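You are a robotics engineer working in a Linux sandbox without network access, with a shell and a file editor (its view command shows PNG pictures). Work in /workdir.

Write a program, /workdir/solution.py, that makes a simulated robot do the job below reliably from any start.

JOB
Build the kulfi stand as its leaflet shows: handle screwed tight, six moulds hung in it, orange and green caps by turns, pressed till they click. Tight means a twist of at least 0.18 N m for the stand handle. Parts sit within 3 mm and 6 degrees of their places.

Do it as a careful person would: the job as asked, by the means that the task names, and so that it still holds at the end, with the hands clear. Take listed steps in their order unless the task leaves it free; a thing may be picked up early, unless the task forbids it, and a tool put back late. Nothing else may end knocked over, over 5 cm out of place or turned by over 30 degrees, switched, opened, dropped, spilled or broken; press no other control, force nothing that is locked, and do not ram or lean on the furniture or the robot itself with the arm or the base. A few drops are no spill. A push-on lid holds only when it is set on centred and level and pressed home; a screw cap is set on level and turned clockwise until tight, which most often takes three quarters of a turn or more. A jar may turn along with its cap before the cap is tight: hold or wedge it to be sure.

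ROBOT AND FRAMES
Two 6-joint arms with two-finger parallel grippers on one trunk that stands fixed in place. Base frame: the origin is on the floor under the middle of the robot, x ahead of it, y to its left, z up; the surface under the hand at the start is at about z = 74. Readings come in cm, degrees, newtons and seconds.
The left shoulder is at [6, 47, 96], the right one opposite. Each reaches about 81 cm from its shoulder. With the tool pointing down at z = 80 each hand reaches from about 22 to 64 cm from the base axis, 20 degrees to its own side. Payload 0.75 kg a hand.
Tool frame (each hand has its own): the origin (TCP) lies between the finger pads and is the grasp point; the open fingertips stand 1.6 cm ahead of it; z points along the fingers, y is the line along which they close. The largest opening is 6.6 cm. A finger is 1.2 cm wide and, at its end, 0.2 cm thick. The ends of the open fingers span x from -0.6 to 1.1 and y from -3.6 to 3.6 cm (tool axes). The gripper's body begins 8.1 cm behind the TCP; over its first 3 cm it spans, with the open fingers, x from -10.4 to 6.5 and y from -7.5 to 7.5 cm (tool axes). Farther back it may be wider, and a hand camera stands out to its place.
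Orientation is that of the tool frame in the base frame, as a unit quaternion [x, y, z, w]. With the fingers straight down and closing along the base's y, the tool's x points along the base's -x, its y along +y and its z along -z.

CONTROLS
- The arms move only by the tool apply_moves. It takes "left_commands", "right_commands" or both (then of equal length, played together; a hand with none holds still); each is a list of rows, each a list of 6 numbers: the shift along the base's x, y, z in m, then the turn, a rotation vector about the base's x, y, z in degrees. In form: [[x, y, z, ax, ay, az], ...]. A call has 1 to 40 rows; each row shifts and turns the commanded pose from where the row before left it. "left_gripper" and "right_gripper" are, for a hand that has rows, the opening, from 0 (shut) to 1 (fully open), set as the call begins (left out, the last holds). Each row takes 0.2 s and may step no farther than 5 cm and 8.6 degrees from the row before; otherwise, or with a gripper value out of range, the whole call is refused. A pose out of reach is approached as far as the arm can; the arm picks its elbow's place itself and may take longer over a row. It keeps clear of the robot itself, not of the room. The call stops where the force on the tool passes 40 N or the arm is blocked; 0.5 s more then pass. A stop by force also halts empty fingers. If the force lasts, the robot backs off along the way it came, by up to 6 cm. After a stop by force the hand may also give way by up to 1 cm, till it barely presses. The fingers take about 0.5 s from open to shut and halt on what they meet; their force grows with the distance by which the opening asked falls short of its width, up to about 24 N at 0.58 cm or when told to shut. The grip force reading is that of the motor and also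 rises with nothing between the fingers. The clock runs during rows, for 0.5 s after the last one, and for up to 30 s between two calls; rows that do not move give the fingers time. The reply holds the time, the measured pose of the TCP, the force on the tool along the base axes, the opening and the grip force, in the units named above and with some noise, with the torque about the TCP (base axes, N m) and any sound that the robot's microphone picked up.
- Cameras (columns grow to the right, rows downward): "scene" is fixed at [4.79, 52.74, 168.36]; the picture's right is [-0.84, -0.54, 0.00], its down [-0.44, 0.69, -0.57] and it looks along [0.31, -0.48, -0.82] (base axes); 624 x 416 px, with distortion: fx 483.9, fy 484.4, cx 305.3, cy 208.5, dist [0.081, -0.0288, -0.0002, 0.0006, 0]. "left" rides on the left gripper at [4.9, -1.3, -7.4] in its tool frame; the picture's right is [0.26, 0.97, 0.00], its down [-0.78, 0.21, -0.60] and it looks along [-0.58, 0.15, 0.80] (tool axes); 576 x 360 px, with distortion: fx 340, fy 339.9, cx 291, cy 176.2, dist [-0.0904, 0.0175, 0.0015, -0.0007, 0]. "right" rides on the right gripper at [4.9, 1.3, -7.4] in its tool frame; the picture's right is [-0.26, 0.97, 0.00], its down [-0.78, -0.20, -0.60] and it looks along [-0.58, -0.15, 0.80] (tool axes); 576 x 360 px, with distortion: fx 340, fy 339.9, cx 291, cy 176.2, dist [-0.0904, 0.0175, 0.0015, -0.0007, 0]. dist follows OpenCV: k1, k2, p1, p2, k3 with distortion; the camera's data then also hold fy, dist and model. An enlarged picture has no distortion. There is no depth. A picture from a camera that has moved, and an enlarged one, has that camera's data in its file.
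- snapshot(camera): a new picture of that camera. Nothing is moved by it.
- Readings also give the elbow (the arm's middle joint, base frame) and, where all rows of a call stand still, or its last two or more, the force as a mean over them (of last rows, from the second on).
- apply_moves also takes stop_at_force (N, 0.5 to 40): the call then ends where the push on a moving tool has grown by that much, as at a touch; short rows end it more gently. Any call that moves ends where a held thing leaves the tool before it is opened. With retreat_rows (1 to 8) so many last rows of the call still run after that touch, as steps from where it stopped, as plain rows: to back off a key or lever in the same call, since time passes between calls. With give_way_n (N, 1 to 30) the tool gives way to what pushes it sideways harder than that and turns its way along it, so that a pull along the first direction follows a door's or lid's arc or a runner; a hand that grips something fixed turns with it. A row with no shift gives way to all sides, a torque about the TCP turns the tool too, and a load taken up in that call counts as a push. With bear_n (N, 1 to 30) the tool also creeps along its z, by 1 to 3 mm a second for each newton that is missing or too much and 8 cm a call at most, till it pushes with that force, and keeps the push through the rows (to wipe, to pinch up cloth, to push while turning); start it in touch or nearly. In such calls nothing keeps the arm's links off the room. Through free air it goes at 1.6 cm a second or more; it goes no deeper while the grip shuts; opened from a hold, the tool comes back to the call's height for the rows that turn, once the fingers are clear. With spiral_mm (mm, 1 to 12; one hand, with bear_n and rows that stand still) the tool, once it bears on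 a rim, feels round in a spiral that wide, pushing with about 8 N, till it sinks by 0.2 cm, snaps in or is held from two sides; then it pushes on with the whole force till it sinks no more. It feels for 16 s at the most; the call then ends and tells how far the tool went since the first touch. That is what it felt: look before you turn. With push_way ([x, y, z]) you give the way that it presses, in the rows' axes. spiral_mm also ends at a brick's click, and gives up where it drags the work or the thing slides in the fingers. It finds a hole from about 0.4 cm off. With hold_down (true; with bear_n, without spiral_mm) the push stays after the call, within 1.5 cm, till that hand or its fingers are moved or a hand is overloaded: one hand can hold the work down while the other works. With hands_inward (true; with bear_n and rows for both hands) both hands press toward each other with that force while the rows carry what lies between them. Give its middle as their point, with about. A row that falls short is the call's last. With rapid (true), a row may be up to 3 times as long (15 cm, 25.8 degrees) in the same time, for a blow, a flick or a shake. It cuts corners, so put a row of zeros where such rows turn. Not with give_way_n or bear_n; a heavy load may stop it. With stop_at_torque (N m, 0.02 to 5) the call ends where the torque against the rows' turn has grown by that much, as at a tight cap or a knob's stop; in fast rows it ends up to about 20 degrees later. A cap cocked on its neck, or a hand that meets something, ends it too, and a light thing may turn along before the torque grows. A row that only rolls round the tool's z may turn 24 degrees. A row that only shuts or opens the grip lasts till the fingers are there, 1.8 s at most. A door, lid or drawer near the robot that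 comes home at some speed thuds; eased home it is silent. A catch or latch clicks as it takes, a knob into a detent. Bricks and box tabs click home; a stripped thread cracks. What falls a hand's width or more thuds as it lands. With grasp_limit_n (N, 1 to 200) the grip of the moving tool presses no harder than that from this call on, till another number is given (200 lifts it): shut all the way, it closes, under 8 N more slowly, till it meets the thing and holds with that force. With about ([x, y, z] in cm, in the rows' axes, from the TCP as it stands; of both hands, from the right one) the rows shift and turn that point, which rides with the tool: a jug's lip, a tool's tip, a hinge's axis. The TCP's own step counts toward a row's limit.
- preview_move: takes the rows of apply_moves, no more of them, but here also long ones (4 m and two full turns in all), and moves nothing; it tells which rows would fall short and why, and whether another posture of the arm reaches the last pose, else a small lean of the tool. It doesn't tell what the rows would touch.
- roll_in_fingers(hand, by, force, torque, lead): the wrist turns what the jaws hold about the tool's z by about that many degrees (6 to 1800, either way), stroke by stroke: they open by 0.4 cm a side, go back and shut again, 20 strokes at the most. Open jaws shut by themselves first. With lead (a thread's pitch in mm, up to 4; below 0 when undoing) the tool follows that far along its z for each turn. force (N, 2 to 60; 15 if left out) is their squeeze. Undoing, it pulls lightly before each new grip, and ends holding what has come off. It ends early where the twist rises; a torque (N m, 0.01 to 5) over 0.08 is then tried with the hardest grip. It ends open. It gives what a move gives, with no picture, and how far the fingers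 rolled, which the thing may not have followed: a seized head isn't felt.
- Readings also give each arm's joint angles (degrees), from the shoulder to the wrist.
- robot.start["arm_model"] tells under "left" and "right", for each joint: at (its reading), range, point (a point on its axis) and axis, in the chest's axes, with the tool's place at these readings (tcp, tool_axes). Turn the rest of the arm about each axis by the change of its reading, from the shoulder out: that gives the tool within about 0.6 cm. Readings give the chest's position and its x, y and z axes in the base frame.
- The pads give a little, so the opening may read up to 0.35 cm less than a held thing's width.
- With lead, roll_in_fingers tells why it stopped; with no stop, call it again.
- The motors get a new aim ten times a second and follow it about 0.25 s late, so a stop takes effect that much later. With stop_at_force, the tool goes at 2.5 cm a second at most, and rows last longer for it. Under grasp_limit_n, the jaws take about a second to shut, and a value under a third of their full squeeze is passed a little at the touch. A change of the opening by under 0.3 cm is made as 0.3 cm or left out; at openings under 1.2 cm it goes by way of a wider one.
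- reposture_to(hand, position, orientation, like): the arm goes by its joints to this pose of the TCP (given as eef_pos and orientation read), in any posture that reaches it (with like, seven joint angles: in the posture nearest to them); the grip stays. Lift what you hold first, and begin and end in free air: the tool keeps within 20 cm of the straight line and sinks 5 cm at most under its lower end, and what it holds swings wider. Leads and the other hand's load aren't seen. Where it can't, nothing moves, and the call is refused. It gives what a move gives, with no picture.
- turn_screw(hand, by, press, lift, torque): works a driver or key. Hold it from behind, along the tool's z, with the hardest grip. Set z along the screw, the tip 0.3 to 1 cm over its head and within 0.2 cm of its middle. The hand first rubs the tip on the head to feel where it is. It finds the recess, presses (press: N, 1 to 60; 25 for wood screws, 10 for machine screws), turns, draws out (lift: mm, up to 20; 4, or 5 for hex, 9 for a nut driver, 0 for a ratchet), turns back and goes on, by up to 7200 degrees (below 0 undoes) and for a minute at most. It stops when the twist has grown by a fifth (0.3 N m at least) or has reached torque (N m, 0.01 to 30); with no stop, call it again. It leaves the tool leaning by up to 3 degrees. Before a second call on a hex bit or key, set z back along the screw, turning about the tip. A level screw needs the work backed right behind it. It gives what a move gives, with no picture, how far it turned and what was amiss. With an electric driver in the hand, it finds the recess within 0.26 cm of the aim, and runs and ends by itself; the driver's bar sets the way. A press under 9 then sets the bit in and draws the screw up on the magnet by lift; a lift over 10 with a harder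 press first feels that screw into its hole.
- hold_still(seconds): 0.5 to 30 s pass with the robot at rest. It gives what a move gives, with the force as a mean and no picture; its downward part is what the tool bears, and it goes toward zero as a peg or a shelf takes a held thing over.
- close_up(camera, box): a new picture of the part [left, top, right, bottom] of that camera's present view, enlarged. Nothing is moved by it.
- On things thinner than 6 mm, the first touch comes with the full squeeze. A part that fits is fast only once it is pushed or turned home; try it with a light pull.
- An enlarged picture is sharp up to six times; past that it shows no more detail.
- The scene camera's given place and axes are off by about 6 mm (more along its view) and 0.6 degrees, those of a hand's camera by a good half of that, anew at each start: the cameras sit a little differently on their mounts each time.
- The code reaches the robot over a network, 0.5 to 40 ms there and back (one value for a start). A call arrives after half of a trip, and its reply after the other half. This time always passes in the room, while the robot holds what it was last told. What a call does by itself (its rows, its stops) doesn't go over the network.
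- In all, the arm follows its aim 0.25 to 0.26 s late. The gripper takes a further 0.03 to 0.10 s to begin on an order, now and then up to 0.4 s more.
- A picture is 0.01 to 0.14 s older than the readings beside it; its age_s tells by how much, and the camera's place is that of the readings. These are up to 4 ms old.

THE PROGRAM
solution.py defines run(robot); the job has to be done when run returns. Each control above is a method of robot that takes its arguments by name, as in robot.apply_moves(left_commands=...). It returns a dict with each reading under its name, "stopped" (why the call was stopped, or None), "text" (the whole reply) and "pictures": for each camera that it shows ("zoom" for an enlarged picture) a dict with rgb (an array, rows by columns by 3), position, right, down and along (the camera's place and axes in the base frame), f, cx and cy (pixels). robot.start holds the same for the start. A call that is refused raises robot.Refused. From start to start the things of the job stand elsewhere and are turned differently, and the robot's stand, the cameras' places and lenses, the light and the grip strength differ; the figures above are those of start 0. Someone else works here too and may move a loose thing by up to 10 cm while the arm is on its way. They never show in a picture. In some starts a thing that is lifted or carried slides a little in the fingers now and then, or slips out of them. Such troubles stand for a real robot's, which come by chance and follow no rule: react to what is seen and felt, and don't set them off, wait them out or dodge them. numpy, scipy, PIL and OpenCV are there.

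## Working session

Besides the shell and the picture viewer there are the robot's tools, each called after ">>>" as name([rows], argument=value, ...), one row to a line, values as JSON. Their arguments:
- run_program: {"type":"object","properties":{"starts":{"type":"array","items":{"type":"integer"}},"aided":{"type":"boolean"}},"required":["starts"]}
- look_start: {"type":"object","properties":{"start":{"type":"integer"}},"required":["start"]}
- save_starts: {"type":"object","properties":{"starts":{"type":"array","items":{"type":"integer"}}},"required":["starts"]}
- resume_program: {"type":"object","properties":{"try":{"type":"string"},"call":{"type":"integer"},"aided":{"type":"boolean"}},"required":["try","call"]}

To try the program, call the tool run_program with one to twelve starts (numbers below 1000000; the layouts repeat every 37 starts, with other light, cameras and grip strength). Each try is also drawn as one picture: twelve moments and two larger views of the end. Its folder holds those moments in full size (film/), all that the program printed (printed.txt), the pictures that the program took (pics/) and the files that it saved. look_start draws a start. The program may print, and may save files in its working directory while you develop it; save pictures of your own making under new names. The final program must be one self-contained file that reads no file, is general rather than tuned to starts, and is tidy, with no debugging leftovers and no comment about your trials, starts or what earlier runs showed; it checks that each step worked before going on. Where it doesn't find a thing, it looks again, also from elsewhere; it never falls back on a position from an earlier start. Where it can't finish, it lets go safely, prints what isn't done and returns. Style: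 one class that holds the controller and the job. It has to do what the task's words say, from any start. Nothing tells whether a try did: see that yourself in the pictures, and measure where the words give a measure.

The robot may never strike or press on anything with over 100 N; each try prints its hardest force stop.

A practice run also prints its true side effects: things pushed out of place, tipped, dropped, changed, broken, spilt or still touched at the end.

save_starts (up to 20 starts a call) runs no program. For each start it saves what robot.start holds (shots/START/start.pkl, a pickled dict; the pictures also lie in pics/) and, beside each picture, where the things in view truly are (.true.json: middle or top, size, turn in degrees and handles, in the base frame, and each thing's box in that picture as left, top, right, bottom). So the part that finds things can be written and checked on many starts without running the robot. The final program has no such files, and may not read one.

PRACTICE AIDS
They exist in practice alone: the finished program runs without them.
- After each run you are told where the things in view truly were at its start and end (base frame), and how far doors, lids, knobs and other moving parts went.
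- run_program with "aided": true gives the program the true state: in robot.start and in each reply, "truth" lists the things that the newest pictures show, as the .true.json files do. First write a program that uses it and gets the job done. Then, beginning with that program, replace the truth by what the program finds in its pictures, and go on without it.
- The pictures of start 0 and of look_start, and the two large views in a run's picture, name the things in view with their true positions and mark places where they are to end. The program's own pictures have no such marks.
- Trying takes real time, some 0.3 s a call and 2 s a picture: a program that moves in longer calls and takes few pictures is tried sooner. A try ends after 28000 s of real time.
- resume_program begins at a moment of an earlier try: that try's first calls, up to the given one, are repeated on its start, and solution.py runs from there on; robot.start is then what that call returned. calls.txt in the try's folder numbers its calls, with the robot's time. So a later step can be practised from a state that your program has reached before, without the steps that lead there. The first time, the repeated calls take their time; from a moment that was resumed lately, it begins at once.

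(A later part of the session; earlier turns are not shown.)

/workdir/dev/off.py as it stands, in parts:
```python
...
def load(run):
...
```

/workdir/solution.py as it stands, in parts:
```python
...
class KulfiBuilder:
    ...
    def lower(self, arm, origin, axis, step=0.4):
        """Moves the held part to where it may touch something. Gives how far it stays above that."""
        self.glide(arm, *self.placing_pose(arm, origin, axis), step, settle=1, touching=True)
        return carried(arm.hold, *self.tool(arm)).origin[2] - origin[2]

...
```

```bash
cd /workdir && cat src/65_handling.py src/70_job.py src/90_run.py
```

```text
    # ------------------------------------------------------------ going places

    def travel(self, arm, goal):
        """Goes to a posture around everything known. False if there is no way or the arm was stopped."""
        other = self.other(arm)
        if abs(other.q - HOME).max() > 10 and other.held is None and self.crowds(arm, goal):
            self.go_round(other, HOME)
        return self.go_round(arm, goal)

    def go_round(self, arm, goal):
        for margin, speed in ((2.2, 0.9), (0.9, 0.4)):
            chain = self.route(arm, goal, margin)
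            if chain is not None:
                speed *= 1 if arm.held is None else 0.7
                path = np.concatenate([self.sweep(arm, a, b, speed) for a, b in zip(chain, chain[1:])])
                arrived = self.follow(arm, path, settle=1)
                if arrived and arm.astray:
                    self.reposture(arm, arm.aim)
                return arrived
        return False

    def crowds(self, arm, goal):
        """Whether the other arm is near the direct way to a posture."""
        points = skin_of_bodies(self.arm_bodies(self.other(arm)))
        for q in np.linspace(arm.q, goal, 8):
            tcp, _, _, wrist = self.links(arm, q)
            if min(length(points - tcp).min(), length(points - (tcp + wrist) / 2).min()) < 15:
                return True
        return False

    def glide(self, arm, tcp, frame, step=1.0, **options):
        """Moves the tool straight to a pose, by so many cm a row."""
        start, facing = self.tool(arm)
        rotation = turn_of(frame @ facing.T)
        count = int(max(length(tcp - start), length(rotation) / 4) / step) + 1
        shares = np.arange(1, count + 1)[:, None] / count
        path = self.joints_for(arm, start + shares * (tcp - start), turn(shares * rotation) @ facing)
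        return abs(np.diff(path, axis=0, prepend=[arm.q])).max() < 30 and self.follow(arm, path, **options)

    def miss_of(self, arm, tcp, frame, point):
        """How far a point that rides with the tool is from where it would be with the tool at a pose."""
        now, facing = self.tool(arm)
        return now + facing @ point - tcp - frame @ point

    def settle_at(self, arm, tcp, frame, point=(0, 0, 0), tolerance=0.08, step=1.0):
        """Moves to a pose in free air, and corrects until a point on the tool is there."""
        for _ in range(6):
            if not self.glide(arm, tcp, frame, step, settle=1):
                return False
            miss = self.miss_of(arm, tcp, frame, point)
            if length(miss * [1, 1, 0.3]) < tolerance:
                break
        return length(miss) < 0.6

    def set_grip(self, arm, gap, **options):
        return self.command(arm, [arm.aim] * 2, grip=gap, **options)

    # ------------------------------------------------------------ looking

    def close_picture(self, arm, point, radius):
        """An enlarged picture of what lies around a point."""
        tcp, frame = self.tool(arm)
        lens = self.lenses[arm.side]
        view = Record(**vars(lens))
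        view.eye, view.frame = tcp + frame @ lens.eye, frame @ lens.frame
        size = np.array(lens.rgb.shape[1::-1])
        half = size * min(0.5, radius * lens.focal[0] / length(point - view.eye) / size[1])
        centre = np.clip(project(view, point), half, size - half)
        return self.picture(arm, [*(centre - half), *(centre + half)] if half[1] < 0.4 * size[1] else None)

    def look_at(self, point, radius, count=2, distances=(22, 28, 35), leans=(15, 30, 45), arms=None):
        """Enlarged pictures of a place from different sides, by the free hands."""
        views = []
        arms = arms or sorted(self.arms, key=lambda each: length(shoulder(each.side) - point))
        for arm in [each for each in arms if each.held is None] * count:
            while len(views) < count:
                q = self.viewpoint(arm, point, distances, leans, views)
                if q is None or not self.travel(arm, q):
                    break
                if arm.grip < FULL_GAP:
                    self.set_grip(arm, FULL_GAP)
                views.append(self.close_picture(arm, point, radius))
        return views

    def move_to(self, part, found):
        part.origin, part.frame = found.origin, found.frame

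    def remeasure(self, part, views, within=0.8):
        """Updates a part's pose if the views show it about where it is thought to be."""
        found = self.rate(part, views, part)
        if found.rating < 0.8 or length(middle_of(found) - middle_of(part)) > within:
            return False
        self.move_to(part, found)
        return True

    def confirm(self, part):
        """Looks at a part from two sides. It counts as lost if it isn't there."""
        before = middle_of(part)
        if not self.remeasure(part, self.look_at(before, 4 + part.shape.profile[:, 0].max()), 2.0):
            part.place = 'lost'
        else:
            part.place = 'confirmed' if length(middle_of(part) - before) < 0.8 else 'loose'

    def search_for(self, part, views, centres):
        """Takes the best match in the views for a lost part, and checks it from close by."""
        guesses = self.guesses([part.kind], views, centres)
        for found in self.candidates(part.kind, guesses, views, 15 * len(centres), part)[:3]:
            if part.place == 'lost' and found.rating > 0.6:
                self.move_to(part, found)
                part.place = 'doubtful'
                self.confirm(part)
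        return part.place != 'lost'

    def locate(self, part):
        """Makes sure of where a part is: looks at it, then around it, then all over the table."""
        if part.place == 'doubtful':
            self.confirm(part)
        if part.place == 'lost' and part.origin.any():
            centre = middle_of(part) * [1, 1, 0] + BOARD_TOP * UP
            views = self.look_at(centre, 30, 4, (36, 42), (10, 25, 40))
            self.search_for(part, views, centre + box((-7, 7), (-7, 7), (0,)))
        for tile in sorted(self.table_tiles()[::2], key=lambda tile: length(tile - part.origin * [1, 1, 0])):
            if part.place == 'lost':
                views = self.look_at(tile + BOARD_TOP * UP, 30, 3, (36, 42), (10, 25, 40))
                self.search_for(part, views, tile + box((-8, 8), (-8, 8), (0,)))
        return part.place != 'lost'

    # ------------------------------------------------------------ taking and letting go

    def take(self, part, visit):
        """Grips a part and lifts it. False if it isn't in the hand then."""
        if self.grip(part, visit):
            return self.lift(visit.arm, part, visit.spot.way)
        part.place = 'doubtful'
        return False

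    def grip(self, part, visit):
        """Looks at a part from just before the grasp, and shuts the fingers on it. False if they don't find it."""
        arm = visit.arm
        self.move_to(part, visit.spot)
        if not self.travel(arm, visit.empty[-1]):
            return False
        if abs(arm.grip - visit.opening) > 0.1:
            self.set_grip(arm, visit.opening)
        views = [self.picture(arm)]
        seen = self.remeasure(part, views)
        if not seen and part.place != 'confirmed':
            return False
        tcp, frame = self.grasp_pose(visit, part)
        if seen and self.glide(arm, tcp - 4 * frame[:, 2], frame, settle=1):
            self.remeasure(part, views + [self.picture(arm)])
            tcp, frame = self.grasp_pose(visit, part)
        self.settle_at(arm, tcp - 2.2 * frame[:, 2], frame, tolerance=0.15)
        self.glide(arm, tcp, frame, 0.5, settle=1)
        if length(self.miss_of(arm, tcp, frame, np.zeros(3))) > 0.2:
            self.glide(arm, tcp, frame, 0.5, settle=1, touching=True)
        if length(self.miss_of(arm, tcp, frame, np.zeros(3))) < 0.5:
            self.set_grip(arm, 0, settle=1, grasp_limit_n=SQUEEZE.get(part.kind, 200))
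            if abs(arm.gap - width_of(visit.hold) + 0.15) < 0.45:
                return True
            self.set_grip(arm, visit.opening)
        self.withdraw(arm)
        return False

    def withdraw(self, arm):
        """Draws the open hand back along its fingers."""
        tcp, frame = self.tool(arm)
        self.glide(arm, tcp - BACK[1] * frame[:, 2], frame, 0.6)
        self.glide(arm, tcp - BACK[-1] * frame[:, 2], frame, 1.5, settle=1)

    def grasp_pose(self, visit, found):
        """The tool pose of a planned grasp on the part as it has been found since."""
        planned = visit.frame @ visit.hold.frame
        return tool_for(visit.hold, found.origin, swing(planned[:, 2], found.frame[:, 2]) @ planned)

    def lift(self, arm, part, way):
        """Lifts a part that has just been gripped. False if it doesn't come along."""
        tcp, frame = self.tool(arm)
        hold = seen_from(part, tcp, frame)
        axis = hold.frame[:, 2]
        arm.hold = thing(part.kind, hold.origin * [1, 0, 1], swing(axis, unit(axis * [1, 0, 1])) @ hold.frame)
        arm.held, part.place = part, 'hand'
        corners = np.r_[[np.zeros(3)], way]
        shifts = np.concatenate([np.linspace(a, b, int(length(b - a) / 0.7) + 2)[1:] for a, b in zip(corners, corners[1:])])
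        self.follow(arm, self.joints_for(arm, tcp + shifts, frame), settle=1)
        return self.still_holds(arm)

    def still_holds(self, arm):
        """Whether the fingers are still on the part; if not, it counts as lost from where the hand is."""
        if arm.gap > 0.35:
            return True
        self.move_to(arm.held, carried(arm.hold, *self.tool(arm)))
        arm.held.place, arm.held = 'lost', None
        return False

    def measure_hold(self, arm, views, shifts=(0.15, 0.04, 0.15)):
        """Updates how the part sits in the fingers from pictures taken in the present pose."""
        tcp, frame = self.tool(arm)
        guess = carried(arm.hold, tcp, frame)
        lever = middle_of(guess) - tcp
        turns = frame * [0.7, 3, 0.7]
        spread = np.c_[np.r_[frame * shifts, np.zeros((3, 3))],
                       np.r_[np.cross(np.radians(turns.T), lever).T, turns]]
        found = fit(guess, views, spread, self.blockers(guess))
        arm.hold = seen_from(found, tcp, frame)
        return found

    def release(self, arm, opening):
        """Opens the fingers and draws the hand back; gives a picture from there."""
        part = arm.held
        self.move_to(part, carried(arm.hold, *self.tool(arm)))
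        self.set_grip(arm, opening)
        arm.held, part.place = None, 'loose'
        self.withdraw(arm)
        return self.picture(arm)

    def bring(self, arm, goals):
        """Carries the held part to above the best of the goals. Gives that visit, or None."""
        self.measure_hold(arm, [self.picture(arm)])
        for _ in range(3):
            hold = arm.hold
            visit = self.best_visit(self.visits(arm, hold, goals), self.obstacles())
            arrived = visit and self.travel(arm, visit.laden[-1])
            if not self.still_holds(arm) or not visit:
                return None
            self.measure_hold(arm, [self.picture(arm)])
            if arrived and length(skin_of(arm.hold) - skin_of(hold)).max() < 1.2:
                return visit
        return None

    def placing_pose(self, arm, origin, axis):
        """The tool pose nearest to the present one that has the held part at an origin, along an axis."""
        frame = self.tool(arm)[1] @ arm.hold.frame
        return tool_for(arm.hold, origin, swing(frame[:, 2], axis) @ frame)

    def lower(self, arm, origin, axis, step=0.4):
        """Moves the held part to where it may touch something. Gives how far it stays above that."""
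        self.glide(arm, *self.placing_pose(arm, origin, axis), step, settle=1, touching=True)
        return carried(arm.hold, *self.tool(arm)).origin[2] - origin[2]

    def set_down(self, arm, goals):
        """Puts the held part down at one of the goals."""
        visit = self.bring(arm, goals)
        if not visit:
            return False
        part, goal = arm.held, visit.spot
        self.settle_at(arm, *self.placing_pose(arm, goal.origin + UP, goal.frame[:, 2]), tolerance=0.2)
        self.lower(arm, goal.origin - 0.15 * UP, goal.frame[:, 2], 0.3)
        if not self.still_holds(arm):
            return False
        if not self.remeasure(part, [self.release(arm, visit.opening)]):
            part.place = 'doubtful'
        return True

    def fetch(self, parts, goals):
        """Gets one of the parts into a hand, held so that it can be put at one of the goals. Gives that arm, or None."""
        for _ in range(8):
            plan = self.plan_move([part for part in parts if self.locate(part)], goals)
            if plan is None:
                return None
            arm = plan.take.arm
            if not self.take(plan.part, plan.take):
                plan.part.misses += 1
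            elif plan.direct:
                return arm
            elif not self.set_down(arm, [plan.put.spot]) and arm.held:
                return arm
        return None

    # ------------------------------------------------------------ the job

    def part_named(self, kind):
        return next(part for part in self.parts if part.kind == kind)

    def site_goals(self):
        """Places for the foot, the better the nearer both shoulders are."""
        foot = self.part_named('foot')
        sites, spare = self.free_sites(7.8, foot)
        reach = np.sort([length((sites - shoulder(arm.side))[:, :2]) for arm in self.arms], 0)
        cost = 0.1 * reach[1] + 1.5 * np.maximum(reach[0] - 54, 0) + 0.25 * np.maximum(3 - spare, 0) ** 2
        return [thing('foot', sites[k], np.eye(3), way=np.outer([1, 4], UP), cost=cost[k] - cost.min())
                for k in np.argsort(cost)[:1]]

    def rod_tip(self):
        foot = self.part_named('foot')
        return point_on(foot, foot.shape.height)

    def rod_goal(self, kind):
        """A part's seat on the rod; its way there starts high enough for the rod to show beneath it."""
        seat = point_on(self.part_named('foot'), ROD_SEATS[kind])
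        hover = self.rod_tip()[2] - seat[2] + 2.2 + 0.6 * SHAPES[kind].profile[:, 0].max()
        return thing(kind, seat, np.eye(3), way=np.outer(np.linspace(1, hover, 4), UP))

    def measure_stand(self, views, shift=0.25):
        """Moves all that is fitted to where the views show the stand. False if they don't show it."""
        disc = self.part_named('disc')
        key, height = (disc, 1.0) if disc.place == 'fitted' else (self.part_named('foot'), 9.0)
        loads = [carried(arm.hold, *self.tool(arm)) for arm in self.arms if arm.held]
        found = fit(key, views, np.diag([shift, shift, 0.2, 0.3, 0.3, 6 * shift]), self.blockers(key) + bodies_of(loads))
        if found.support < 0.45:
            return False
        before, after = point_on(key, height), point_on(found, height)
        rotation = spin(2, bearing(found.frame[:, 0]) - bearing(key.frame[:, 0]))
        for part in self.parts:
            if part.place == 'fitted':
                part.origin, part.frame = after + rotation @ (part.origin - before), rotation @ part.frame
        return True

    def fit_at(self, part, origin, yaw=0.0):
        part.origin, part.frame, part.place = origin, spin(2, yaw), 'fitted'

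    def sight(self, arm, point):
        """Measures the held part and the stand below it in the same pictures, taken by the other hand."""
        load = carried(arm.hold, *self.tool(arm))
        views = self.look_at((point + load.origin) / 2, length(point - load.origin) / 2 + 4.5, 2, (26, 33, 42),
                             (55, 64, 72), [self.other(arm)]) or [self.picture(arm)]
        self.measure_stand(views)
        self.measure_hold(arm, views, (0.25, 0.25, 0.25))
        return views

    def find_rod(self, arm):
        """Lowers the held part onto the rod's tip, trying again a little to the sides till the rod enters it."""
        self.sight(arm, self.rod_tip())
        for shift in PECKS:
            tip = self.rod_tip() + shift
            self.settle_at(arm, *self.placing_pose(arm, tip + 0.5 * UP, UP), arm.hold.origin, 0.06, 0.7)
            if self.lower(arm, tip - 1.2 * UP, UP, 0.3) < 0.6:
                return True
        return False

    def roll(self, arm, to, sink=0.0, **options):
        """Turns the wrist to an angle, counted clockwise from above, while the hand sinks by so much."""
        tcp, frame = self.tool(arm, arm.aim)
        lowered = self.joints_for(arm, tcp - sink * UP, frame)
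        if sink:
            self.command(arm, [arm.aim, lowered])
        return self.command(arm, [arm.aim, np.r_[arm.aim[:5], arm.side * to]], 2.8, settle=2, **options)

    def tighten(self, arm):
        """Turns the gripped handle on slowly, pressing the stand to the table. Gives the greatest twist felt."""
        twist = 0.0
        for sink in (0.4, 0.3, 0, 0.3, 0, 0.3, 0, 0):
            self.roll(arm, arm.side * arm.aim[5] + 3, sink)
            twist = max(twist, arm.torque[2])
            if twist > 2 * TIGHT:
                break
        return twist

    def screw_handle(self):
        """Screws the handle down, stroke by stroke, till it is tight."""
        handle = self.part_named('handle')
        spot = thing('handle', handle.origin, np.eye(3), way=UP[None])
        visits = [visit for arm in self.arms for visit in self.visits(arm, hold_of('handle', 7.15, 0.6, 0, 0), [spot])
                  if arm.side * visit.empty[0, 5] < -130]
        visit = self.best_visit(sorted(visits, key=lambda each: each.cost), self.obstacles(handle))
        if not visit or not self.grip(handle, visit):
            return False
        arm, twist = visit.arm, 0.0
        for _ in range(10):
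            if not self.roll(arm, STROKE, 0.13, stop_at_torque=0.15) or arm.torque[2] > 0.12:
                twist = self.tighten(arm)
            self.set_grip(arm, visit.opening)
            if twist > 1.4 * TIGHT:
                break
            self.roll(arm, -STROKE)
            self.set_grip(arm, 0, settle=1)
        self.set_grip(arm, visit.opening)
        self.withdraw(arm)
        return twist > 1.4 * TIGHT

def run(robot):
    KulfiBuilder(robot).build()
```

```bash
cd /workdir && ls dev && cat dev/harness.py dev/build.py dev/x8.py dev/x6.py; cat p
```

```text
a0.py
a1.py
a10.py
a2.py
a3.py
a4.py
a5.py
a6.py
a7.py
a8.py
a9.py
ba0.py
build.py
c.py
e1.py
e2.py
e3.py
e4.py
e5.py
ed.py
harness.py
kin0.py
mont.py
off.py
show.py
sim0.py
t0.py
t1.py
t10.py
t11.py
t12.py
t13.py
t14.py
t15.py
t16.py
t17.py
t2.py
t3.py
t4.py
t5.py
t6.py
t7.py
t8.py
t9.py
v.py
vis0.py
x1.py
x2.py
x3.py
x4.py
x5.py
x6.py
x7.py
x8.py
xbase.py
import pickle,time,traceback,os,glob
np.set_printoptions(precision=2,suppress=True,linewidth=200)
def slim(v): return Record(**{k:(cv2.imencode('.png',x)[1] if k=='rgb' and x.ndim==3 else x) for k,x in vars(v).items() if k not in('lab','features','maps','free')})
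def fat(v): v.rgb=cv2.imdecode(v.rgb,cv2.IMREAD_COLOR); return v
class Packer(pickle.Pickler):
    def persistent_id(s,o):
        for k,v in SHAPES.items():
            if o is v: return k
class Unpacker(pickle.Unpickler):
    def persistent_load(s,k): return SHAPES[k]
def brief(x):
    if isinstance(x,Record):
        if hasattr(x,'take'): return 'plan(%.2f %s -> %s)'%(x.cost,brief(x.take),brief(x.put))
        if hasattr(x,'laden'): return 'visit(%s lean%.0f tilt%.0f az%.0f c%.2f o%.1f)'%(x.arm.name,angle_between(x.hold.frame[:,2],-UP)*np.sign(x.hold.frame[0,2]),angle_between(x.frame[:,2],-UP),bearing(x.frame[:,0]),x.cost,x.opening)
        if hasattr(x,'side') and hasattr(x,'aim'): return x.name
        if hasattr(x,'rgb'): return 'pic%d'%getattr(x,'n',0)
        if hasattr(x,'kind'): return '%s%s t%.1f'%(x.kind,middle_of(x),tilt_of(x))+''.join(' %s%.2f'%(k[0],getattr(x,k)) for k in('support','rating','doubt') if hasattr(x,k))
    if isinstance(x,(list,tuple)): return '['+', '.join(map(brief,x[:3]))+(' ..%d'%len(x) if len(x)>3 else '')+']'
    if isinstance(x,np.ndarray): return str(x) if x.size<=6 else '*'
    return '%.2f'%x if isinstance(x,float) else str(x)
class Dev(KulfiBuilder):
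    def __init__(s,robot):
        s.calls=[]; s.shots=[]; s.t0=time.time(); s.n=0; s.now=robot.start['time_s']; s.depth=0; s.quiet=0; s.latest=[]
        super().__init__(robot)
    def call(s,control,**kw):
        r=super().call(control,**kw); s.n+=1; s.now=r.get('time_s',s.now)
        s.calls.append(dict(n=s.n,control=control,kw={k:v for k,v in kw.items() if 'commands' not in k},reply={k:v for k,v in r.items() if k not in('pictures','truth')},aims=[a.aim.copy() for a in s.arms],qs=[a.q.copy() for a in s.arms]))
        if r.get('truth') and r.get('pictures'): s.latest=r['truth']
        if control=='preview_move':
            if 'fall short' in r['text']: s.say('PREVIEW',r['text'][:200])
            return r
        if 'out of reach' in r['text']: s.say('SHORT',[l for l in r['text'].split('\n') if 'out of reach' in l][0])
        if r.get('stopped'): s.say('STOPPED',control,r['stopped'])
        ex=[l for l in r['text'].split('\n') if l.strip() and l.split(':')[0] not in r and control not in('snapshot','close_up') and 'allow' not in l and not l.startswith('Moved')]
        if ex: s.say('TEXT',control,ex)
        if r.get('sound'): s.say('SOUND',r['sound'])
        return r
    def say(s,*a): print('[%d %.0fs]'%(s.n,s.now)+' '*s.depth,*[brief(x) for x in a],flush=True)
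    def tru(s,p):
        T=[t for t in s.latest if 'centre' in t and p.kind in t['name']]
        return min(T,key=lambda t:length(middle_of(p)-t['centre'])) if T else dict(centre=[np.nan]*3,tilt=np.nan,yaw=np.nan)
    def off(s,p): t=s.tru(p); return 'off%s tilt%s'%(middle_of(p)-t['centre'],t['tilt'])
    def picture(s,arm,zoom=None):
        v=super().picture(arm,zoom); v.n=s.n; v.truth=s.latest
        w=slim(v); w.model=[(p.kind,p.origin.copy(),p.frame.copy(),p.place) for p in s.parts]+[(a.held.kind,*[getattr(carried(a.hold,*s.tool(a)),k) for k in('origin','frame')],'held') for a in s.arms if a.held]
        s.shots.append(w); return v
    def checkpoint(s,name):
        state={k:v for k,v in vars(s).items() if k not in('robot','calls','shots','views','reply','t0','lenses')}
        state['lenses']={k:slim(v) for k,v in s.lenses.items()}
        if not os.path.exists('views.pkl'): pickle.dump([slim(v) for v in s.views],open('views.pkl','wb'))
        Packer(open('ck_%d_%s.pkl'%(s.n,name),'wb')).dump(state); s.say('CHECKPOINT',name)
    def restore(s):
        if s.now<5: return None
        best=[]
        for f in glob.glob('/workdir/runs/*/ck_*.pkl'):
            if os.path.dirname(f)==os.getcwd(): continue
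            try: st=Unpacker(open(f,'rb')).load()
            except Exception: continue
            best.append((abs(st['now']-s.now)+sum(abs(a.q-b.q).sum() for a,b in zip(st['arms'],s.arms))-1e-9*os.path.getmtime(f),f))
        f=min(best)[1]; vars(s).update(Unpacker(open(f,'rb')).load()); s.views=[fat(v) for v in pickle.load(open(os.path.dirname(f)+'/views.pkl','rb'))]
        for v in s.lenses.values(): fat(v)
        [setattr(p,'misses',getattr(p,'misses',0)) for p in s.parts]; [setattr(a,'astray',getattr(a,'astray',False)) for a in s.arms]; s.note(s.robot.start); s.depth=0; s.say('RESTORED',f); return f.split('_')[-1][:-4]
    def save(s):
        pickle.dump(dict(calls=s.calls,shots=s.shots,errors=[a.errors for a in s.arms],scenery=s.scenery,start={k:v for k,v in s.robot.start.items() if k!='pictures'}),open('log.pkl','wb'))
def traced(name,enter=False):
    def method(s,*a,**kw):
        if enter and not s.quiet: s.say('>',name,*a)
        s.depth+=enter; s.quiet+=name in QUIET
        try: r=getattr(KulfiBuilder,name)(s,*a,**kw)
        finally: s.depth-=enter; s.quiet-=name in QUIET
        if not s.quiet and not(name in FAILS and r): s.say(name,*([] if enter or name in BARE else a),'=',r,*([s.off(r)] if isinstance(r,Record) and hasattr(r,'support') else []))
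        return r
    if hasattr(KulfiBuilder,name): setattr(Dev,name,method)
QUIET=('take_stock','candidates','plan_move'); FAILS=('travel','glide','settle_at','still_holds'); BARE=('plan_move','measure_stand','sight','rate','measure_hold','plan_transfer','lift','bring')
for n in ('rate','measure_hold','plan_transfer','lift','bring','lower','sight','confirm','look_at','release','measure_stand','find_rod','search_for','tighten','screw_handle','grip')+FAILS+QUIET: traced(n)
for n in ('take','fetch','set_down'): traced(n,True)
def run(robot):
    d=Dev(robot)
    try: experiment(d)
    except Exception: print("\n".join(traceback.format_exc().split("\n")[-14:]))
    d.say('real %.0f s, cpu %.0f s'%(time.time()-d.t0,time.process_time())); d.save(); print('\n'*3000)
import sys,glob
src=''.join(open(f).read() for f in sorted(glob.glob('/workdir/src/[0-8]*.py')))
if len(sys.argv)>1: src+='\n\n'+open('/workdir/dev/harness.py').read()+''.join(open(f).read() for f in sys.argv[1:])
else: src+=open('/workdir/src/90_run.py').read()
compile(src,'solution.py','exec'); open('/workdir/solution.py','w').write(src)
def state(d,arm): return 'tcp%s gap%.2f G%.0f F%s T%s'%(d.tool(arm)[0],arm.gap,d.reply[arm.name+'_gripper_force'],arm.force,arm.torque)
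def short(t): return '%s %s yaw%s tilt%s z%s'%(t.get('name'),t['centre'],t['yaw'],t['tilt'],t.get('foot_top_z'))
def experiment(d):
    at=d.restore(); handle=d.part_named('handle'); disc=d.part_named('disc')
    if at=='handle':
        handle.origin=handle.origin+.5*UP
        d.screw_handle(); views=d.look_at(d.rod_tip(),10); d.measure_stand(views,1.0); d.say(d.off(disc),short(d.tru(disc)),bearing(disc.frame[:,0]),short(d.tru(handle)))
        d.fit_at(handle,d.rod_goal('handle').origin); d.checkpoint('screwed')
        for i in range(2):
            holes=sorted([h for h in d.free_holes() if length(h-disc.origin)<8],key=lambda h:-length(h-shoulder(-1)))
            goals=d.hole_spots(holes[:1]); arm=d.fetch([p for p in d.parts if p.kind=='mould' and p.place!='fitted'],goals)
            part=arm.held; d.set_down(arm,goals); d.say(d.off(part),short(d.tru(part)),short(d.tru(disc))); d.fit_at(part,part.origin)
        d.checkpoint('moulds')
    for mould,kind in zip([p for p in d.parts if p.kind=='mould' and p.place=='fitted'],('orange cap','green cap')):
        top=point_on(mould,8.6); goal=thing(kind,top-1.2*UP,np.eye(3),way=np.outer([1.5,4],UP))
        arm=d.fetch([p for p in d.parts if p.kind==kind and p.place!='fitted'],[goal]); part=arm.held; d.say(state(d,arm))
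        visit=d.bring(arm,[goal]); views=d.sight(arm,top); f=fit(mould,views,np.diag([.15,.15,.15,1,1,.01]),d.blockers(mould)); d.say('mould',mould,f,d.off(f),d.off(disc))
        top=point_on(f,8.6); d.settle_at(arm,*d.placing_pose(arm,top+.5*UP,UP),arm.hold.origin,.06,.7); d.checkpoint('cap')
        for z in (-.4,-.8,-1.2,-1.6,-2,-2.4,-2.8):
            d.lower(arm,top+z*UP,UP,.3); s=state(d,arm); d.close_picture(d.other(arm),top,4); d.say(s,short(d.tru(carried(arm.hold,*d.tool(arm)))),short(d.tru(mould)))
        d.lower(arm,top-1*UP,UP,.3); d.release(arm,visit.opening); d.close_picture(d.other(arm),top,4); d.say(short(d.tru(part))); part.place='fitted'
def state(d,arm): return 'tcp%s gap%.2f F%s T%s'%(d.tool(arm)[0],arm.gap,arm.force,d.reply[arm.name+'_ft_torque'])
def thread(d,kind):
    part=d.part_named(kind); foot=d.part_named('foot')
    arm=next((a for a in d.arms if a.held),None) or d.fetch([part],[d.rod_goal(kind)])
    if not arm: return
    goal=d.rod_goal(kind); visit=d.bring(arm,[goal])
    if not visit: return
    d.checkpoint('hover'+kind)
    if kind=='handle':
        d.sight(arm,d.rod_tip()); tip=d.rod_tip()
        d.settle_at(arm,*d.placing_pose(arm,tip+0.5*UP,UP),arm.hold.origin,.06,.7)
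        for z in (-.3,-.8,-1.3,-1.7):
            d.lower(arm,tip+z*UP,UP,.3); d.close_picture(d.other(arm),tip,3); d.say(state(d,arm),d.tru(carried(arm.hold,*d.tool(arm))),d.tru(foot))
    else:
        if not d.find_rod(arm): return arm
        c=carried(arm.hold,*d.tool(arm)).origin; seat=np.r_[c[:2],d.rod_goal(kind).origin[2]]
        d.lower(arm,seat-0.2*UP,UP,0.4); d.say(state(d,arm))
    d.release(arm,visit.opening); v=d.close_picture(d.other(arm),d.rod_tip(),6); d.say(d.off(part),d.tru(part),d.off(foot))
    d.fit_at(part,d.rod_goal(kind).origin,bearing(part.frame[:,0]))
    return arm
def screw(d):
    part=d.part_named('handle'); foot=d.part_named('foot')
    views=d.look_at(middle_of(part),7,2); f=fit(part,views,np.diag([.2,.2,.3,3,3,.01]),d.blockers(part)); d.say('handle',f,d.off(f),d.tru(f)); d.move_to(part,f)
    arm=min(d.arms,key=lambda a:length(shoulder(a.side)-part.origin))
    hold=hold_of('handle',7.15,0.6,0,0)
    tcps,tools=tool_for(hold,part.origin,spin(2,np.arange(0,360,5.0)))
    qs=d.joints_for(arm,tcps,tools); k=np.argmin(abs(qs[:,5]*arm.side+150)); tcp,frame=tcps[k],tools[k]
    d.travel(arm,d.joints_for(arm,tcp+6*UP,frame)); d.set_grip(arm,4.6)
    v=d.picture(arm); f=fit(part,[v],np.diag([.2,.2,.05,.5,.5,.01]),d.blockers(part)); d.say('own view',f,d.off(f))
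    tcp=tcp+(point_on(f,7.15)-point_on(part,7.15))*[1,1,0]
    d.settle_at(arm,tcp+2.5*UP,frame); d.settle_at(arm,tcp,frame,step=.5); d.say(state(d,arm),arm.q)
    d.set_grip(arm,0,settle=1,grasp_limit_n=200); d.say(state(d,arm)); d.checkpoint('gripped')
    d.glide(arm,tcp-0.4*UP,frame,.3,settle=1,touching=True); d.say(state(d,arm))
    for stroke in range(3):
        for i in range(10):
            a=arm.aim+np.array([0,0,0,0,0,30*arm.side]); ok=d.command(arm,[arm.aim,a],settle=2)
            d.close_picture(d.other(arm),part.origin,8)
            d.say(stroke,i,'q7 %.1f lag %.2f'%(arm.q[5],arm.aim[5]-arm.q[5]),state(d,arm),[(t['name'][:8],t['yaw'],t.get('foot_top_z')) for t in d.latest if any(k in t['name'] for k in('handle','foot','disc')) and 'yaw' in t])
            if not ok or abs(d.reply[arm.name+'_ft_torque'][2])>.5: d.set_grip(arm,4.6); return
        d.set_grip(arm,4.6); d.command(arm,[arm.aim,arm.aim-np.array([0,0,0,0,0,300*arm.side])]); d.set_grip(arm,0,settle=1); d.say(state(d,arm))
def experiment(d):
    at=d.restore()
    for kind in ('disc','handle')[['sleeve','disc','handle'].index(at.replace('hover','')) - at.startswith('hover'):]:
        arm=thread(d,kind)
        if not arm or arm.held: return
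        d.checkpoint(kind)
    screw(d); d.checkpoint('screwed')
#!/bin/bash
# p START [RUN]: printed text of the latest run of a start
d=$(ls -d /workdir/runs/${2:-*}_start$1 | tail -1); echo $d; grep -v '^$' $d/printed.txt | cut -c1-${W:-220}
```

```bash
cd /workdir && W=260 ./p 1 022 | tail -75; python3 - <<'E'
import pickle,sys
sys.path.insert(0,'/workdir')
import solution
L=pickle.load(open('runs/022_start1/log.pkl','rb'))
for c in L['calls']:
    t=c['reply']['text']
    if any(w in t.lower() for w in('click','sound','thud','crack')): print(c['n'],c['control'],[l for l in t.split('\n') if any(w in l.lower() for w in('click','sound','thud','crack'))])
print(L['calls'][-5]['reply'].keys())
E
```

```text
[475 512s]  take = True
[475 512s] fetch = right
[475 512s] tcp[ 37.54 -34.97  81.57] gap4.69 G32 F[-0.4  0.  -2.6] T[ 0.03 -0.16  0.01]
[476 512s] measure_hold = orange cap[ 37.35 -35.1   80.53] t0.4 s0.89 d0.03 off[0.35 0.3  0.33] tilt0
[481 522s] measure_hold = orange cap[32.76 -4.55 88.09] t0.3 s0.84 d0.03 off[0.26 0.35 0.39] tilt0
[481 522s] bring = visit(right lean0 tilt0 az165 c0.19 o6.4)
[488 536s] look_at [32.75 -4.49 85.9 ] 5.89 2 [26, 33, 42] [55, 64, 72] [left] = [pic485, pic488]
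[488 536s] measure_stand = True
[488 536s] measure_hold = orange cap[32.74 -4.64 87.78] t0.2 s0.83 d0.03 off[0.24 0.26 0.08] tilt0
[488 536s] sight = [pic485, pic488]
[488 536s] mould mould[32.71 -4.43 80.21] t0.0 mould[32.71 -4.42 80.19] t1.2 s0.63 d0.03 off[0.31 0.18 0.09] tilt0 off[0.22 0.19 0.04] tilt0
[500 542s] CHECKPOINT cap
[502 543s] lower right [32.68 -4.34 84.09] [0. 0. 1.] 0.30 = -0.08
[503 543s] tcp[32.84 -4.27 86.13] gap4.69 G32 F[-0.3 -0.4  0.2] T[-0.09 -0.01  0.02] orange cap [32.4, -4.6, 84.7] yaw46.0 tilt0 z[83.9, 85.5] kulfi mould [32.4, -4.6, 80.1] yaw159.0 tilt0 z[75.8, 84.4]
[505 544s] lower right [32.68 -4.34 83.69] [0. 0. 1.] 0.30 = 0.04
[506 544s] tcp[32.85 -4.24 85.85] gap4.69 G33 F[0.5 0.1 2.4] T[-0.14  0.05 -0.02] orange cap [32.4, -4.6, 84.5] yaw46.0 tilt0 z[83.7, 85.3] kulfi mould [32.4, -4.6, 80.1] yaw159.0 tilt0 z[75.8, 84.4]
[508 546s] lower right [32.68 -4.34 83.29] [0. 0. 1.] 0.30 = 0.07
[509 546s] tcp[32.83 -4.3  85.47] gap4.69 G33 F[0.7 1.4 6.2] T[-0.13  0.06 -0.01] orange cap [32.4, -4.6, 84.1] yaw46.0 tilt0 z[83.3, 84.9] kulfi mould [32.4, -4.6, 80.1] yaw159.0 tilt0 z[75.8, 84.4]
[511 547s] lower right [32.68 -4.34 82.89] [0. 0. 1.] 0.30 = 0.35
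[512 547s] tcp[32.89 -4.26 85.36] gap4.69 G33 F[ 0.1  2.  14.6] T[-0.27  0.34  0.02] orange cap [32.4, -4.6, 84.0] yaw47.0 tilt0 z[83.2, 84.8] kulfi mould [32.4, -4.6, 80.1] yaw159.0 tilt0 z[75.8, 84.4]
[514 548s] lower right [32.68 -4.34 82.49] [0. 0. 1.] 0.30 = 0.75
[515 548s] tcp[32.9  -4.25 85.36] gap4.69 G33 F[-0.4 -2.5 14. ] T[-0.53  0.26  0.03] orange cap [32.4, -4.5, 84.0] yaw47.0 tilt0 z[83.2, 84.8] kulfi mould [32.4, -4.5, 80.1] yaw159.0 tilt0 z[75.8, 84.4]
[517 550s] lower right [32.68 -4.34 82.09] [0. 0. 1.] 0.30 = 1.17
[518 550s] tcp[32.95 -4.16 85.39] gap4.69 G33 F[-2.1 -4.1 15.2] T[-0.56  0.34  0.01] orange cap [32.5, -4.5, 84.0] yaw47.0 tilt0 z[83.2, 84.8] kulfi mould [32.5, -4.4, 80.1] yaw159.0 tilt0 z[75.8, 84.4]
[520 552s] lower right [32.68 -4.34 81.69] [0. 0. 1.] 0.30 = 1.51
[521 552s] tcp[32.97 -4.15 85.32] gap4.71 G33 F[-3.  -7.8 18.1] T[-0.41  0.21  0.07] orange cap [32.5, -4.4, 84.0] yaw47.0 tilt0 z[83.2, 84.8] kulfi mould [32.5, -4.4, 80.1] yaw159.0 tilt0 z[75.8, 84.4]
[523 553s] lower right [32.68 -4.34 83.49] [0. 0. 1.] 0.30 = -0.14
[529 557s] release right 6.40 = pic529
[530 557s] orange cap [32.4, -4.5, 84.0] yaw46.0 tilt0 z[83.2, 84.8]
[530 557s] > fetch [green cap[ 37.58 -42.91  75.89] t0.3, green cap[ 26.93 -45.97  75.79] t11.7, green cap[0.  0.  0.8] t0.0] [green cap[26.8  -6.04 84.17] t0.0]
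[541 570s]  look_at [26.78 11.29 74.8 ] 30 3 [36, 42] [10, 25, 40] = [pic535, pic538, pic541]
[541 570s]  candidates green cap [green cap[17.78 24.29 75.4 ] t0.0, green cap[17.78 21.29 75.4 ] t0.0, green cap[17.78 17.29 75.4 ] t0.0 ..100] [pic535, pic538, pic541] 60 green cap[0.  0.  0.8] t0.0 = [green cap[35.47 27.29 75.82] t10.2 s0.33 r0.19 d0.25, gr
[541 570s]  search_for green cap[0.  0.  0.8] t0.0 [pic535, pic538, pic541] * = False
[551 583s]  look_at [ 26.78 -20.71  74.8 ] 30 3 [36, 42] [10, 25, 40] = [pic545, pic548, pic551]
[551 583s]  candidates green cap [green cap[ 31.28 -21.21  75.4 ] t0.0, green cap[ 31.28 -20.71  75.4 ] t0.0, green cap[ 24.78 -25.21  75.4 ] t0.0 ..98] [pic545, pic548, pic551] 60 green cap[0.  0.  0.8] t0.0 = [green cap[ 31.42 -21.32  75.65] t11.2 s0.90 r1.5
[557 590s]  look_at [ 31.42 -21.32  75.65] 6.40 = [pic554, pic557]
[557 590s]  rate = green cap[ 31.44 -21.32  75.7 ] t12.5 s0.89 r1.57 d0.03 off[0.24 0.38 0.4 ] tilt13
[557 590s]  confirm green cap[ 31.44 -21.32  75.7 ] t12.5 = None
[557 590s]  search_for green cap[ 31.44 -21.32  75.7 ] t12.5 [pic545, pic548, pic551] * = True
[557 590s]  plan_move = plan(0.23 visit(right lean-0 tilt0 az-165 c0.09 o6.4) -> visit(right lean-0 tilt0 az-120 c0.14 o6.4))
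[557 590s]  > take green cap[ 37.58 -42.91  75.89] t0.3 visit(right lean-0 tilt0 az-165 c0.09 o6.4)
[561 595s]   rate = green cap[ 37.55 -42.85  76.03] t2.8 s0.90 r1.50 d0.04 off[0.35 0.35 0.43] tilt0
[564 597s]   rate = green cap[ 37.55 -42.86  76.02] t1.3 s0.85 r1.50 d0.02 off[0.35 0.34 0.42] tilt0
[573 603s]   grip green cap[ 37.55 -42.86  76.02] t1.3 visit(right lean-0 tilt0 az-165 c0.09 o6.4) = True
[575 605s]   lift = True
[575 605s]  take = True
[575 605s] fetch = right
[575 605s] tcp[ 38.06 -42.82  81.71] gap4.69 G33 F[-1.   0.2 -4. ] T[ 0.04 -0.11  0.01]
[576 605s] measure_hold = green cap[ 37.62 -42.95  80.63] t0.9 s0.85 d0.03 off[0.42 0.35 0.43] tilt0
[579 610s] measure_hold = green cap[26.74 -6.16 88.09] t0.8 s0.86 d0.03 off[0.24 0.34 0.49] tilt1
[579 610s] bring = visit(right lean-1 tilt1 az-135 c0.19 o6.4)
[585 621s] look_at [26.77 -6.11 85.93] 5.86 2 [26, 33, 42] [55, 64, 72] [left] = [pic582, pic585]
[585 621s] measure_stand = True
[585 621s] measure_hold = green cap[26.7  -6.26 87.66] t1.3 s0.88 d0.03 off[0.3  0.24 0.06] tilt1
[585 621s] sight = [pic582, pic585]
[585 621s] mould mould[26.81 -6.04 80.26] t0.0 mould[26.79 -6.07 80.17] t0.7 s0.65 d0.03 off[0.29 0.23 0.07] tilt0 off[0.22 0.19 0.04] tilt0
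[597 627s] CHECKPOINT cap
[599 629s] lower right [26.75 -6.03 84.07] [0. 0. 1.] 0.30 = -0.18
[600 629s] tcp[27.11 -5.7  86.25] gap4.69 G32 F[-0.6 -2.8  1.7] T[ 0.04 -0.01 -0.02] green cap [26.5, -6.4, 84.6] yaw123.0 tilt0 z[83.8, 85.4] kulfi mould [26.5, -6.3, 80.1] yaw165.0 tilt0 z[75.8, 84.4]
[602 630s] lower right [26.75 -6.03 83.67] [0. 0. 1.] 0.30 = -0.19
[603 630s] tcp[27.09 -5.71 85.84] gap4.69 G33 F[-1.3 -1.8  1.1] T[-0.14  0.09 -0.03] green cap [26.5, -6.4, 84.2] yaw123.0 tilt0 z[83.4, 85.0] kulfi mould [26.5, -6.3, 80.1] yaw165.0 tilt0 z[75.8, 84.4]
[605 631s] lower right [26.75 -6.03 83.27] [0. 0. 1.] 0.30 = 0.11
[606 631s] tcp[27.07 -5.58 85.74] gap4.69 G32 F[-0.7  0.6  5.2] T[-0.21  0.07  0.01] green cap [26.5, -6.2, 84.1] yaw123.0 tilt0 z[83.3, 84.9] kulfi mould [26.5, -6.3, 80.1] yaw166.0 tilt0 z[75.8, 84.4]
[608 632s] lower right [26.75 -6.03 82.87] [0. 0. 1.] 0.30 = 0.45
[609 632s] tcp[27.09 -5.52 85.68] gap4.69 G32 F[ 0.2 -1.7 14.9] T[-0.35  0.15 -0.06] green cap [26.5, -6.2, 84.1] yaw123.0 tilt0 z[83.3, 84.9] kulfi mould [26.5, -6.2, 80.1] yaw166.0 tilt0 z[75.8, 84.4]
[611 633s] lower right [26.75 -6.03 82.47] [0. 0. 1.] 0.30 = 0.76
[612 633s] tcp[27.11 -5.5  85.59] gap4.69 G32 F[-1.7 -5.6 20.2] T[-0.33  0.2  -0.03] green cap [26.5, -6.2, 84.0] yaw123.0 tilt0 z[83.2, 84.8] kulfi mould [26.5, -6.2, 80.1] yaw166.0 tilt0 z[75.8, 84.4]
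[614 635s] lower right [26.75 -6.03 82.07] [0. 0. 1.] 0.30 = 1.16
[615 635s] tcp[27.12 -5.48 85.59] gap4.69 G32 F[-3.8 -7.7 22.2] T[-0.38  0.23 -0.01] green cap [26.5, -6.2, 84.0] yaw123.0 tilt0 z[83.2, 84.8] kulfi mould [26.5, -6.2, 80.1] yaw166.0 tilt0 z[75.8, 84.4]
[617 637s] lower right [26.75 -6.03 81.67] [0. 0. 1.] 0.30 = 1.55
[618 637s] tcp[27.13 -5.47 85.58] gap4.69 G32 F[-4.9 -8.8 26.9] T[-0.41  0.07  0.05] green cap [26.5, -6.1, 84.0] yaw123.0 tilt0 z[83.2, 84.8] kulfi mould [26.5, -6.1, 80.1] yaw166.0 tilt0 z[75.8, 84.4]
[620 638s] lower right [26.75 -6.03 83.47] [0. 0. 1.] 0.30 = -0.14
[626 642s] release right 6.40 = pic626
[627 642s] green cap [26.4, -6.3, 84.0] yaw123.0 tilt0 z[83.2, 84.8]
[627 642s] real 358 s, cpu 14 s
dict_keys(['stopped', 'text', 'time_s', 'left_eef_pos', 'left_orientation', 'left_contact_force', 'left_ft_torque', 'left_finger_gap', 'left_gripper_force', 'left_joint angles', 'left_elbow', 'right_eef_pos', 'right_orientation', 'right_contact_force', 'right_ft_torque', 'right_finger_gap', 'right_gripper_force', 'right_joint angles', 'right_elbow', "right joints allow a turn about the tool's z of", 'chest position', 'chest axes'])
```

```bash
cd /workdir && ls runs/022_start1 runs/022_start1/film | head -60; grep -i -n 'click\|sound' runs/022_start1/calls.txt | head; tail -5 runs/022_start1/calls.txt | cut -c1-300
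```

```text
runs/022_start1:
calls.txt
ck_402_screwed.pkl
ck_461_moulds.pkl
ck_500_cap.pkl
ck_597_cap.pkl
film
film.png
log.pkl
pics
printed.txt
solution.py
views.pkl

runs/022_start1/film:
00_244s.png
01_292s.png
02_312s.png
03_348s.png
04_366s.png
05_408s.png
06_429s.png
07_478s.png
08_504s.png
09_568s.png
10_598s.png
11_642s.png
623 640.0 s apply_moves
624 640.0 s preview_move
625 641.5 s apply_moves
626 641.5 s snapshot
627 641.5 s close_up
```

```bash
cd /workdir && python3 - <<'E'
import pickle,sys
sys.path.insert(0,'/workdir')
import solution,collections
L=pickle.load(open('runs/022_start1/log.pkl','rb'))
k=collections.Counter()
for c in L['calls']:
    for key in c['reply']: k[key]+=1
print(k)
for c in L['calls']:
    if c['n'] in (511,): print(c['reply']['text'])
s=[v for v in L['shots'] if v.n==627][0]
for t in s.truth: print(t)
E
```

```text
Counter({'stopped': 306, 'text': 306, 'time_s': 140, 'left_eef_pos': 140, 'left_orientation': 140, 'left_contact_force': 140, 'left_ft_torque': 140, 'left_finger_gap': 140, 'left_gripper_force': 140, 'left_joint angles': 140, 'left_elbow': 140, 'right_eef_pos': 140, 'right_orientation': 140, 'right_contact_force': 140, 'right_ft_torque': 140, 'right_finger_gap': 140, 'right_gripper_force': 140, 'right_joint angles': 140, 'right_elbow': 140, 'chest position': 140, 'chest axes': 140, 'every row is in reach': 114, "left joints allow a turn about the tool's z of": 80, "right joints allow a turn about the tool's z of": 60, 'left_mean force': 41, 'right_mean force': 41, 'taken': 30, '3.45 times; it has an f, cx and cy of its own': 8, '3.46 times; it has an f, cx and cy of its own': 8, '2.31 times; it has an f, cx and cy of its own': 3, 'heard': 2, '2.29 times; it has an f, cx and cy of its own': 1, '1.72 times; it has an f, cx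 and cy of its own': 1, '1.74 times; it has an f, cx and cy of its own': 1})
time_s: 546.8
left_eef_pos: [18.02, -4.34, 94.59]
left_orientation: [0.16, 0.934, 0.079, 0.309]
left_contact_force: [-0.2, 7.4, -1.7]
left_ft_torque: [-0.17, 0.06, -0.07]
left_finger_gap: 6.55
left_gripper_force: 0.1
left_joint angles: [90.0, 37.2, 0.0, 64.0, -37.2, 83.9, 76.4]
left_elbow: [6.0, 24.11, 116.29]
right_eef_pos: [32.86, -4.64, 85.13]
right_orientation: [0.144, 0.989, -0.012, 0.017]
right_contact_force: [0.1, 2.0, 14.6]
right_ft_torque: [-0.27, 0.34, 0.02]
right_finger_gap: 4.69
right_gripper_force: 32.9
right_joint angles: [58.6, 36.5, 0.0, 76.1, -2.5, 68.0, 76.0]
right_elbow: [17.8, -27.7, 116.59]
right joints allow a turn about the tool's z of: [100.0, -250.0]
chest position: [-0.03, 0.01, 95.99]
chest axes: [[1.0, 0.0, 0.0002], [0.0, 1.0, 0.0001], [-0.0002, -0.0001, 1.0]]
heard: snap
{'name': 'kulfi stand foot', 'centre': [28.0, -0.2, 79.1], 'size': [15.2, 15.2, 10.2], 'yaw': 21.0, 'tilt': 0, 'foot_top_z': [74.0, 84.2]}
{'name': 'black sleeve', 'centre': [28.0, -0.2, 78.1], 'size': [2.0, 2.0, 5.8], 'yaw': -125.0, 'tilt': 0, 'foot_top_z': [75.2, 81.0]}
{'name': 'holed disc', 'centre': [28.0, -0.2, 82.0], 'size': [17.6, 17.6, 2.0], 'yaw': -44.0, 'tilt': 0, 'foot_top_z': [81.0, 83.0]}
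{'name': 'kulfi mould', 'centre': [32.4, -4.4, 80.1], 'size': [4.2, 4.2, 8.6], 'yaw': 159.0, 'tilt': 0, 'foot_top_z': [75.8, 84.4]}
{'name': 'kulfi mould', 'centre': [26.4, -6.3, 80.1], 'size': [4.2, 4.2, 8.6], 'yaw': 166.0, 'tilt': 0, 'foot_top_z': [75.8, 84.4]}
{'name': 'kulfi mould', 'centre': [53.0, 25.0, 79.5], 'size': [4.2, 4.2, 8.6], 'yaw': 90.0, 'tilt': 0, 'foot_top_z': [75.2, 83.8]}
{'name': 'kulfi mould', 'centre': [28.3, 22.6, 79.1], 'size': [4.2, 4.2, 8.6], 'yaw': 53.0, 'tilt': 0, 'foot_top_z': [74.8, 83.4]}
{'name': 'kulfi mould', 'centre': [45.0, 17.0, 79.5], 'size': [4.2, 4.2, 8.6], 'yaw': 90.0, 'tilt': 0, 'foot_top_z': [75.2, 83.8]}
{'name': 'kulfi mould', 'centre': [53.0, 17.0, 79.5], 'size': [4.2, 4.2, 8.6], 'yaw': 90.0, 'tilt': 0, 'foot_top_z': [75.2, 83.8]}
{'name': 'stand handle', 'centre': [28.0, -0.2, 87.2], 'size': [2.9, 2.9, 8.4], 'yaw': 20.0, 'tilt': 0, 'foot_top_z': [83.0, 91.4]}
{'name': 'orange cap', 'centre': [24.5, -25.7, 75.3], 'size': [4.8, 4.8, 1.6], 'yaw': -92.0, 'tilt': 13, 'foot_top_z': [74.0, 76.7]}
{'name': 'green cap', 'centre': [26.6, -46.3, 75.5], 'size': [4.8, 4.8, 1.6], 'yaw': 120.0, 'tilt': 17, 'foot_top_z': [73.9, 77.0]}
{'name': 'orange cap', 'centre': [25.3, -35.6, 75.4], 'size': [4.8, 4.8, 1.6], 'yaw': 98.0, 'tilt': 16, 'foot_top_z': [73.9, 76.9]}
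{'name': 'green cap', 'centre': [31.2, -21.7, 75.3], 'size': [4.8, 4.8, 1.6], 'yaw': 5.0, 'tilt': 13, 'foot_top_z': [74.0, 76.6]}
{'name': 'orange cap', 'centre': [32.4, -4.4, 84.0], 'size': [4.8, 4.8, 1.6], 'yaw': 46.0, 'tilt': 0, 'foot_top_z': [83.2, 84.8]}
{'name': 'green cap', 'centre': [26.4, -6.3, 84.0], 'size': [4.8, 4.8, 1.6], 'yaw': 123.0, 'tilt': 0, 'foot_top_z': [83.2, 84.8]}
```

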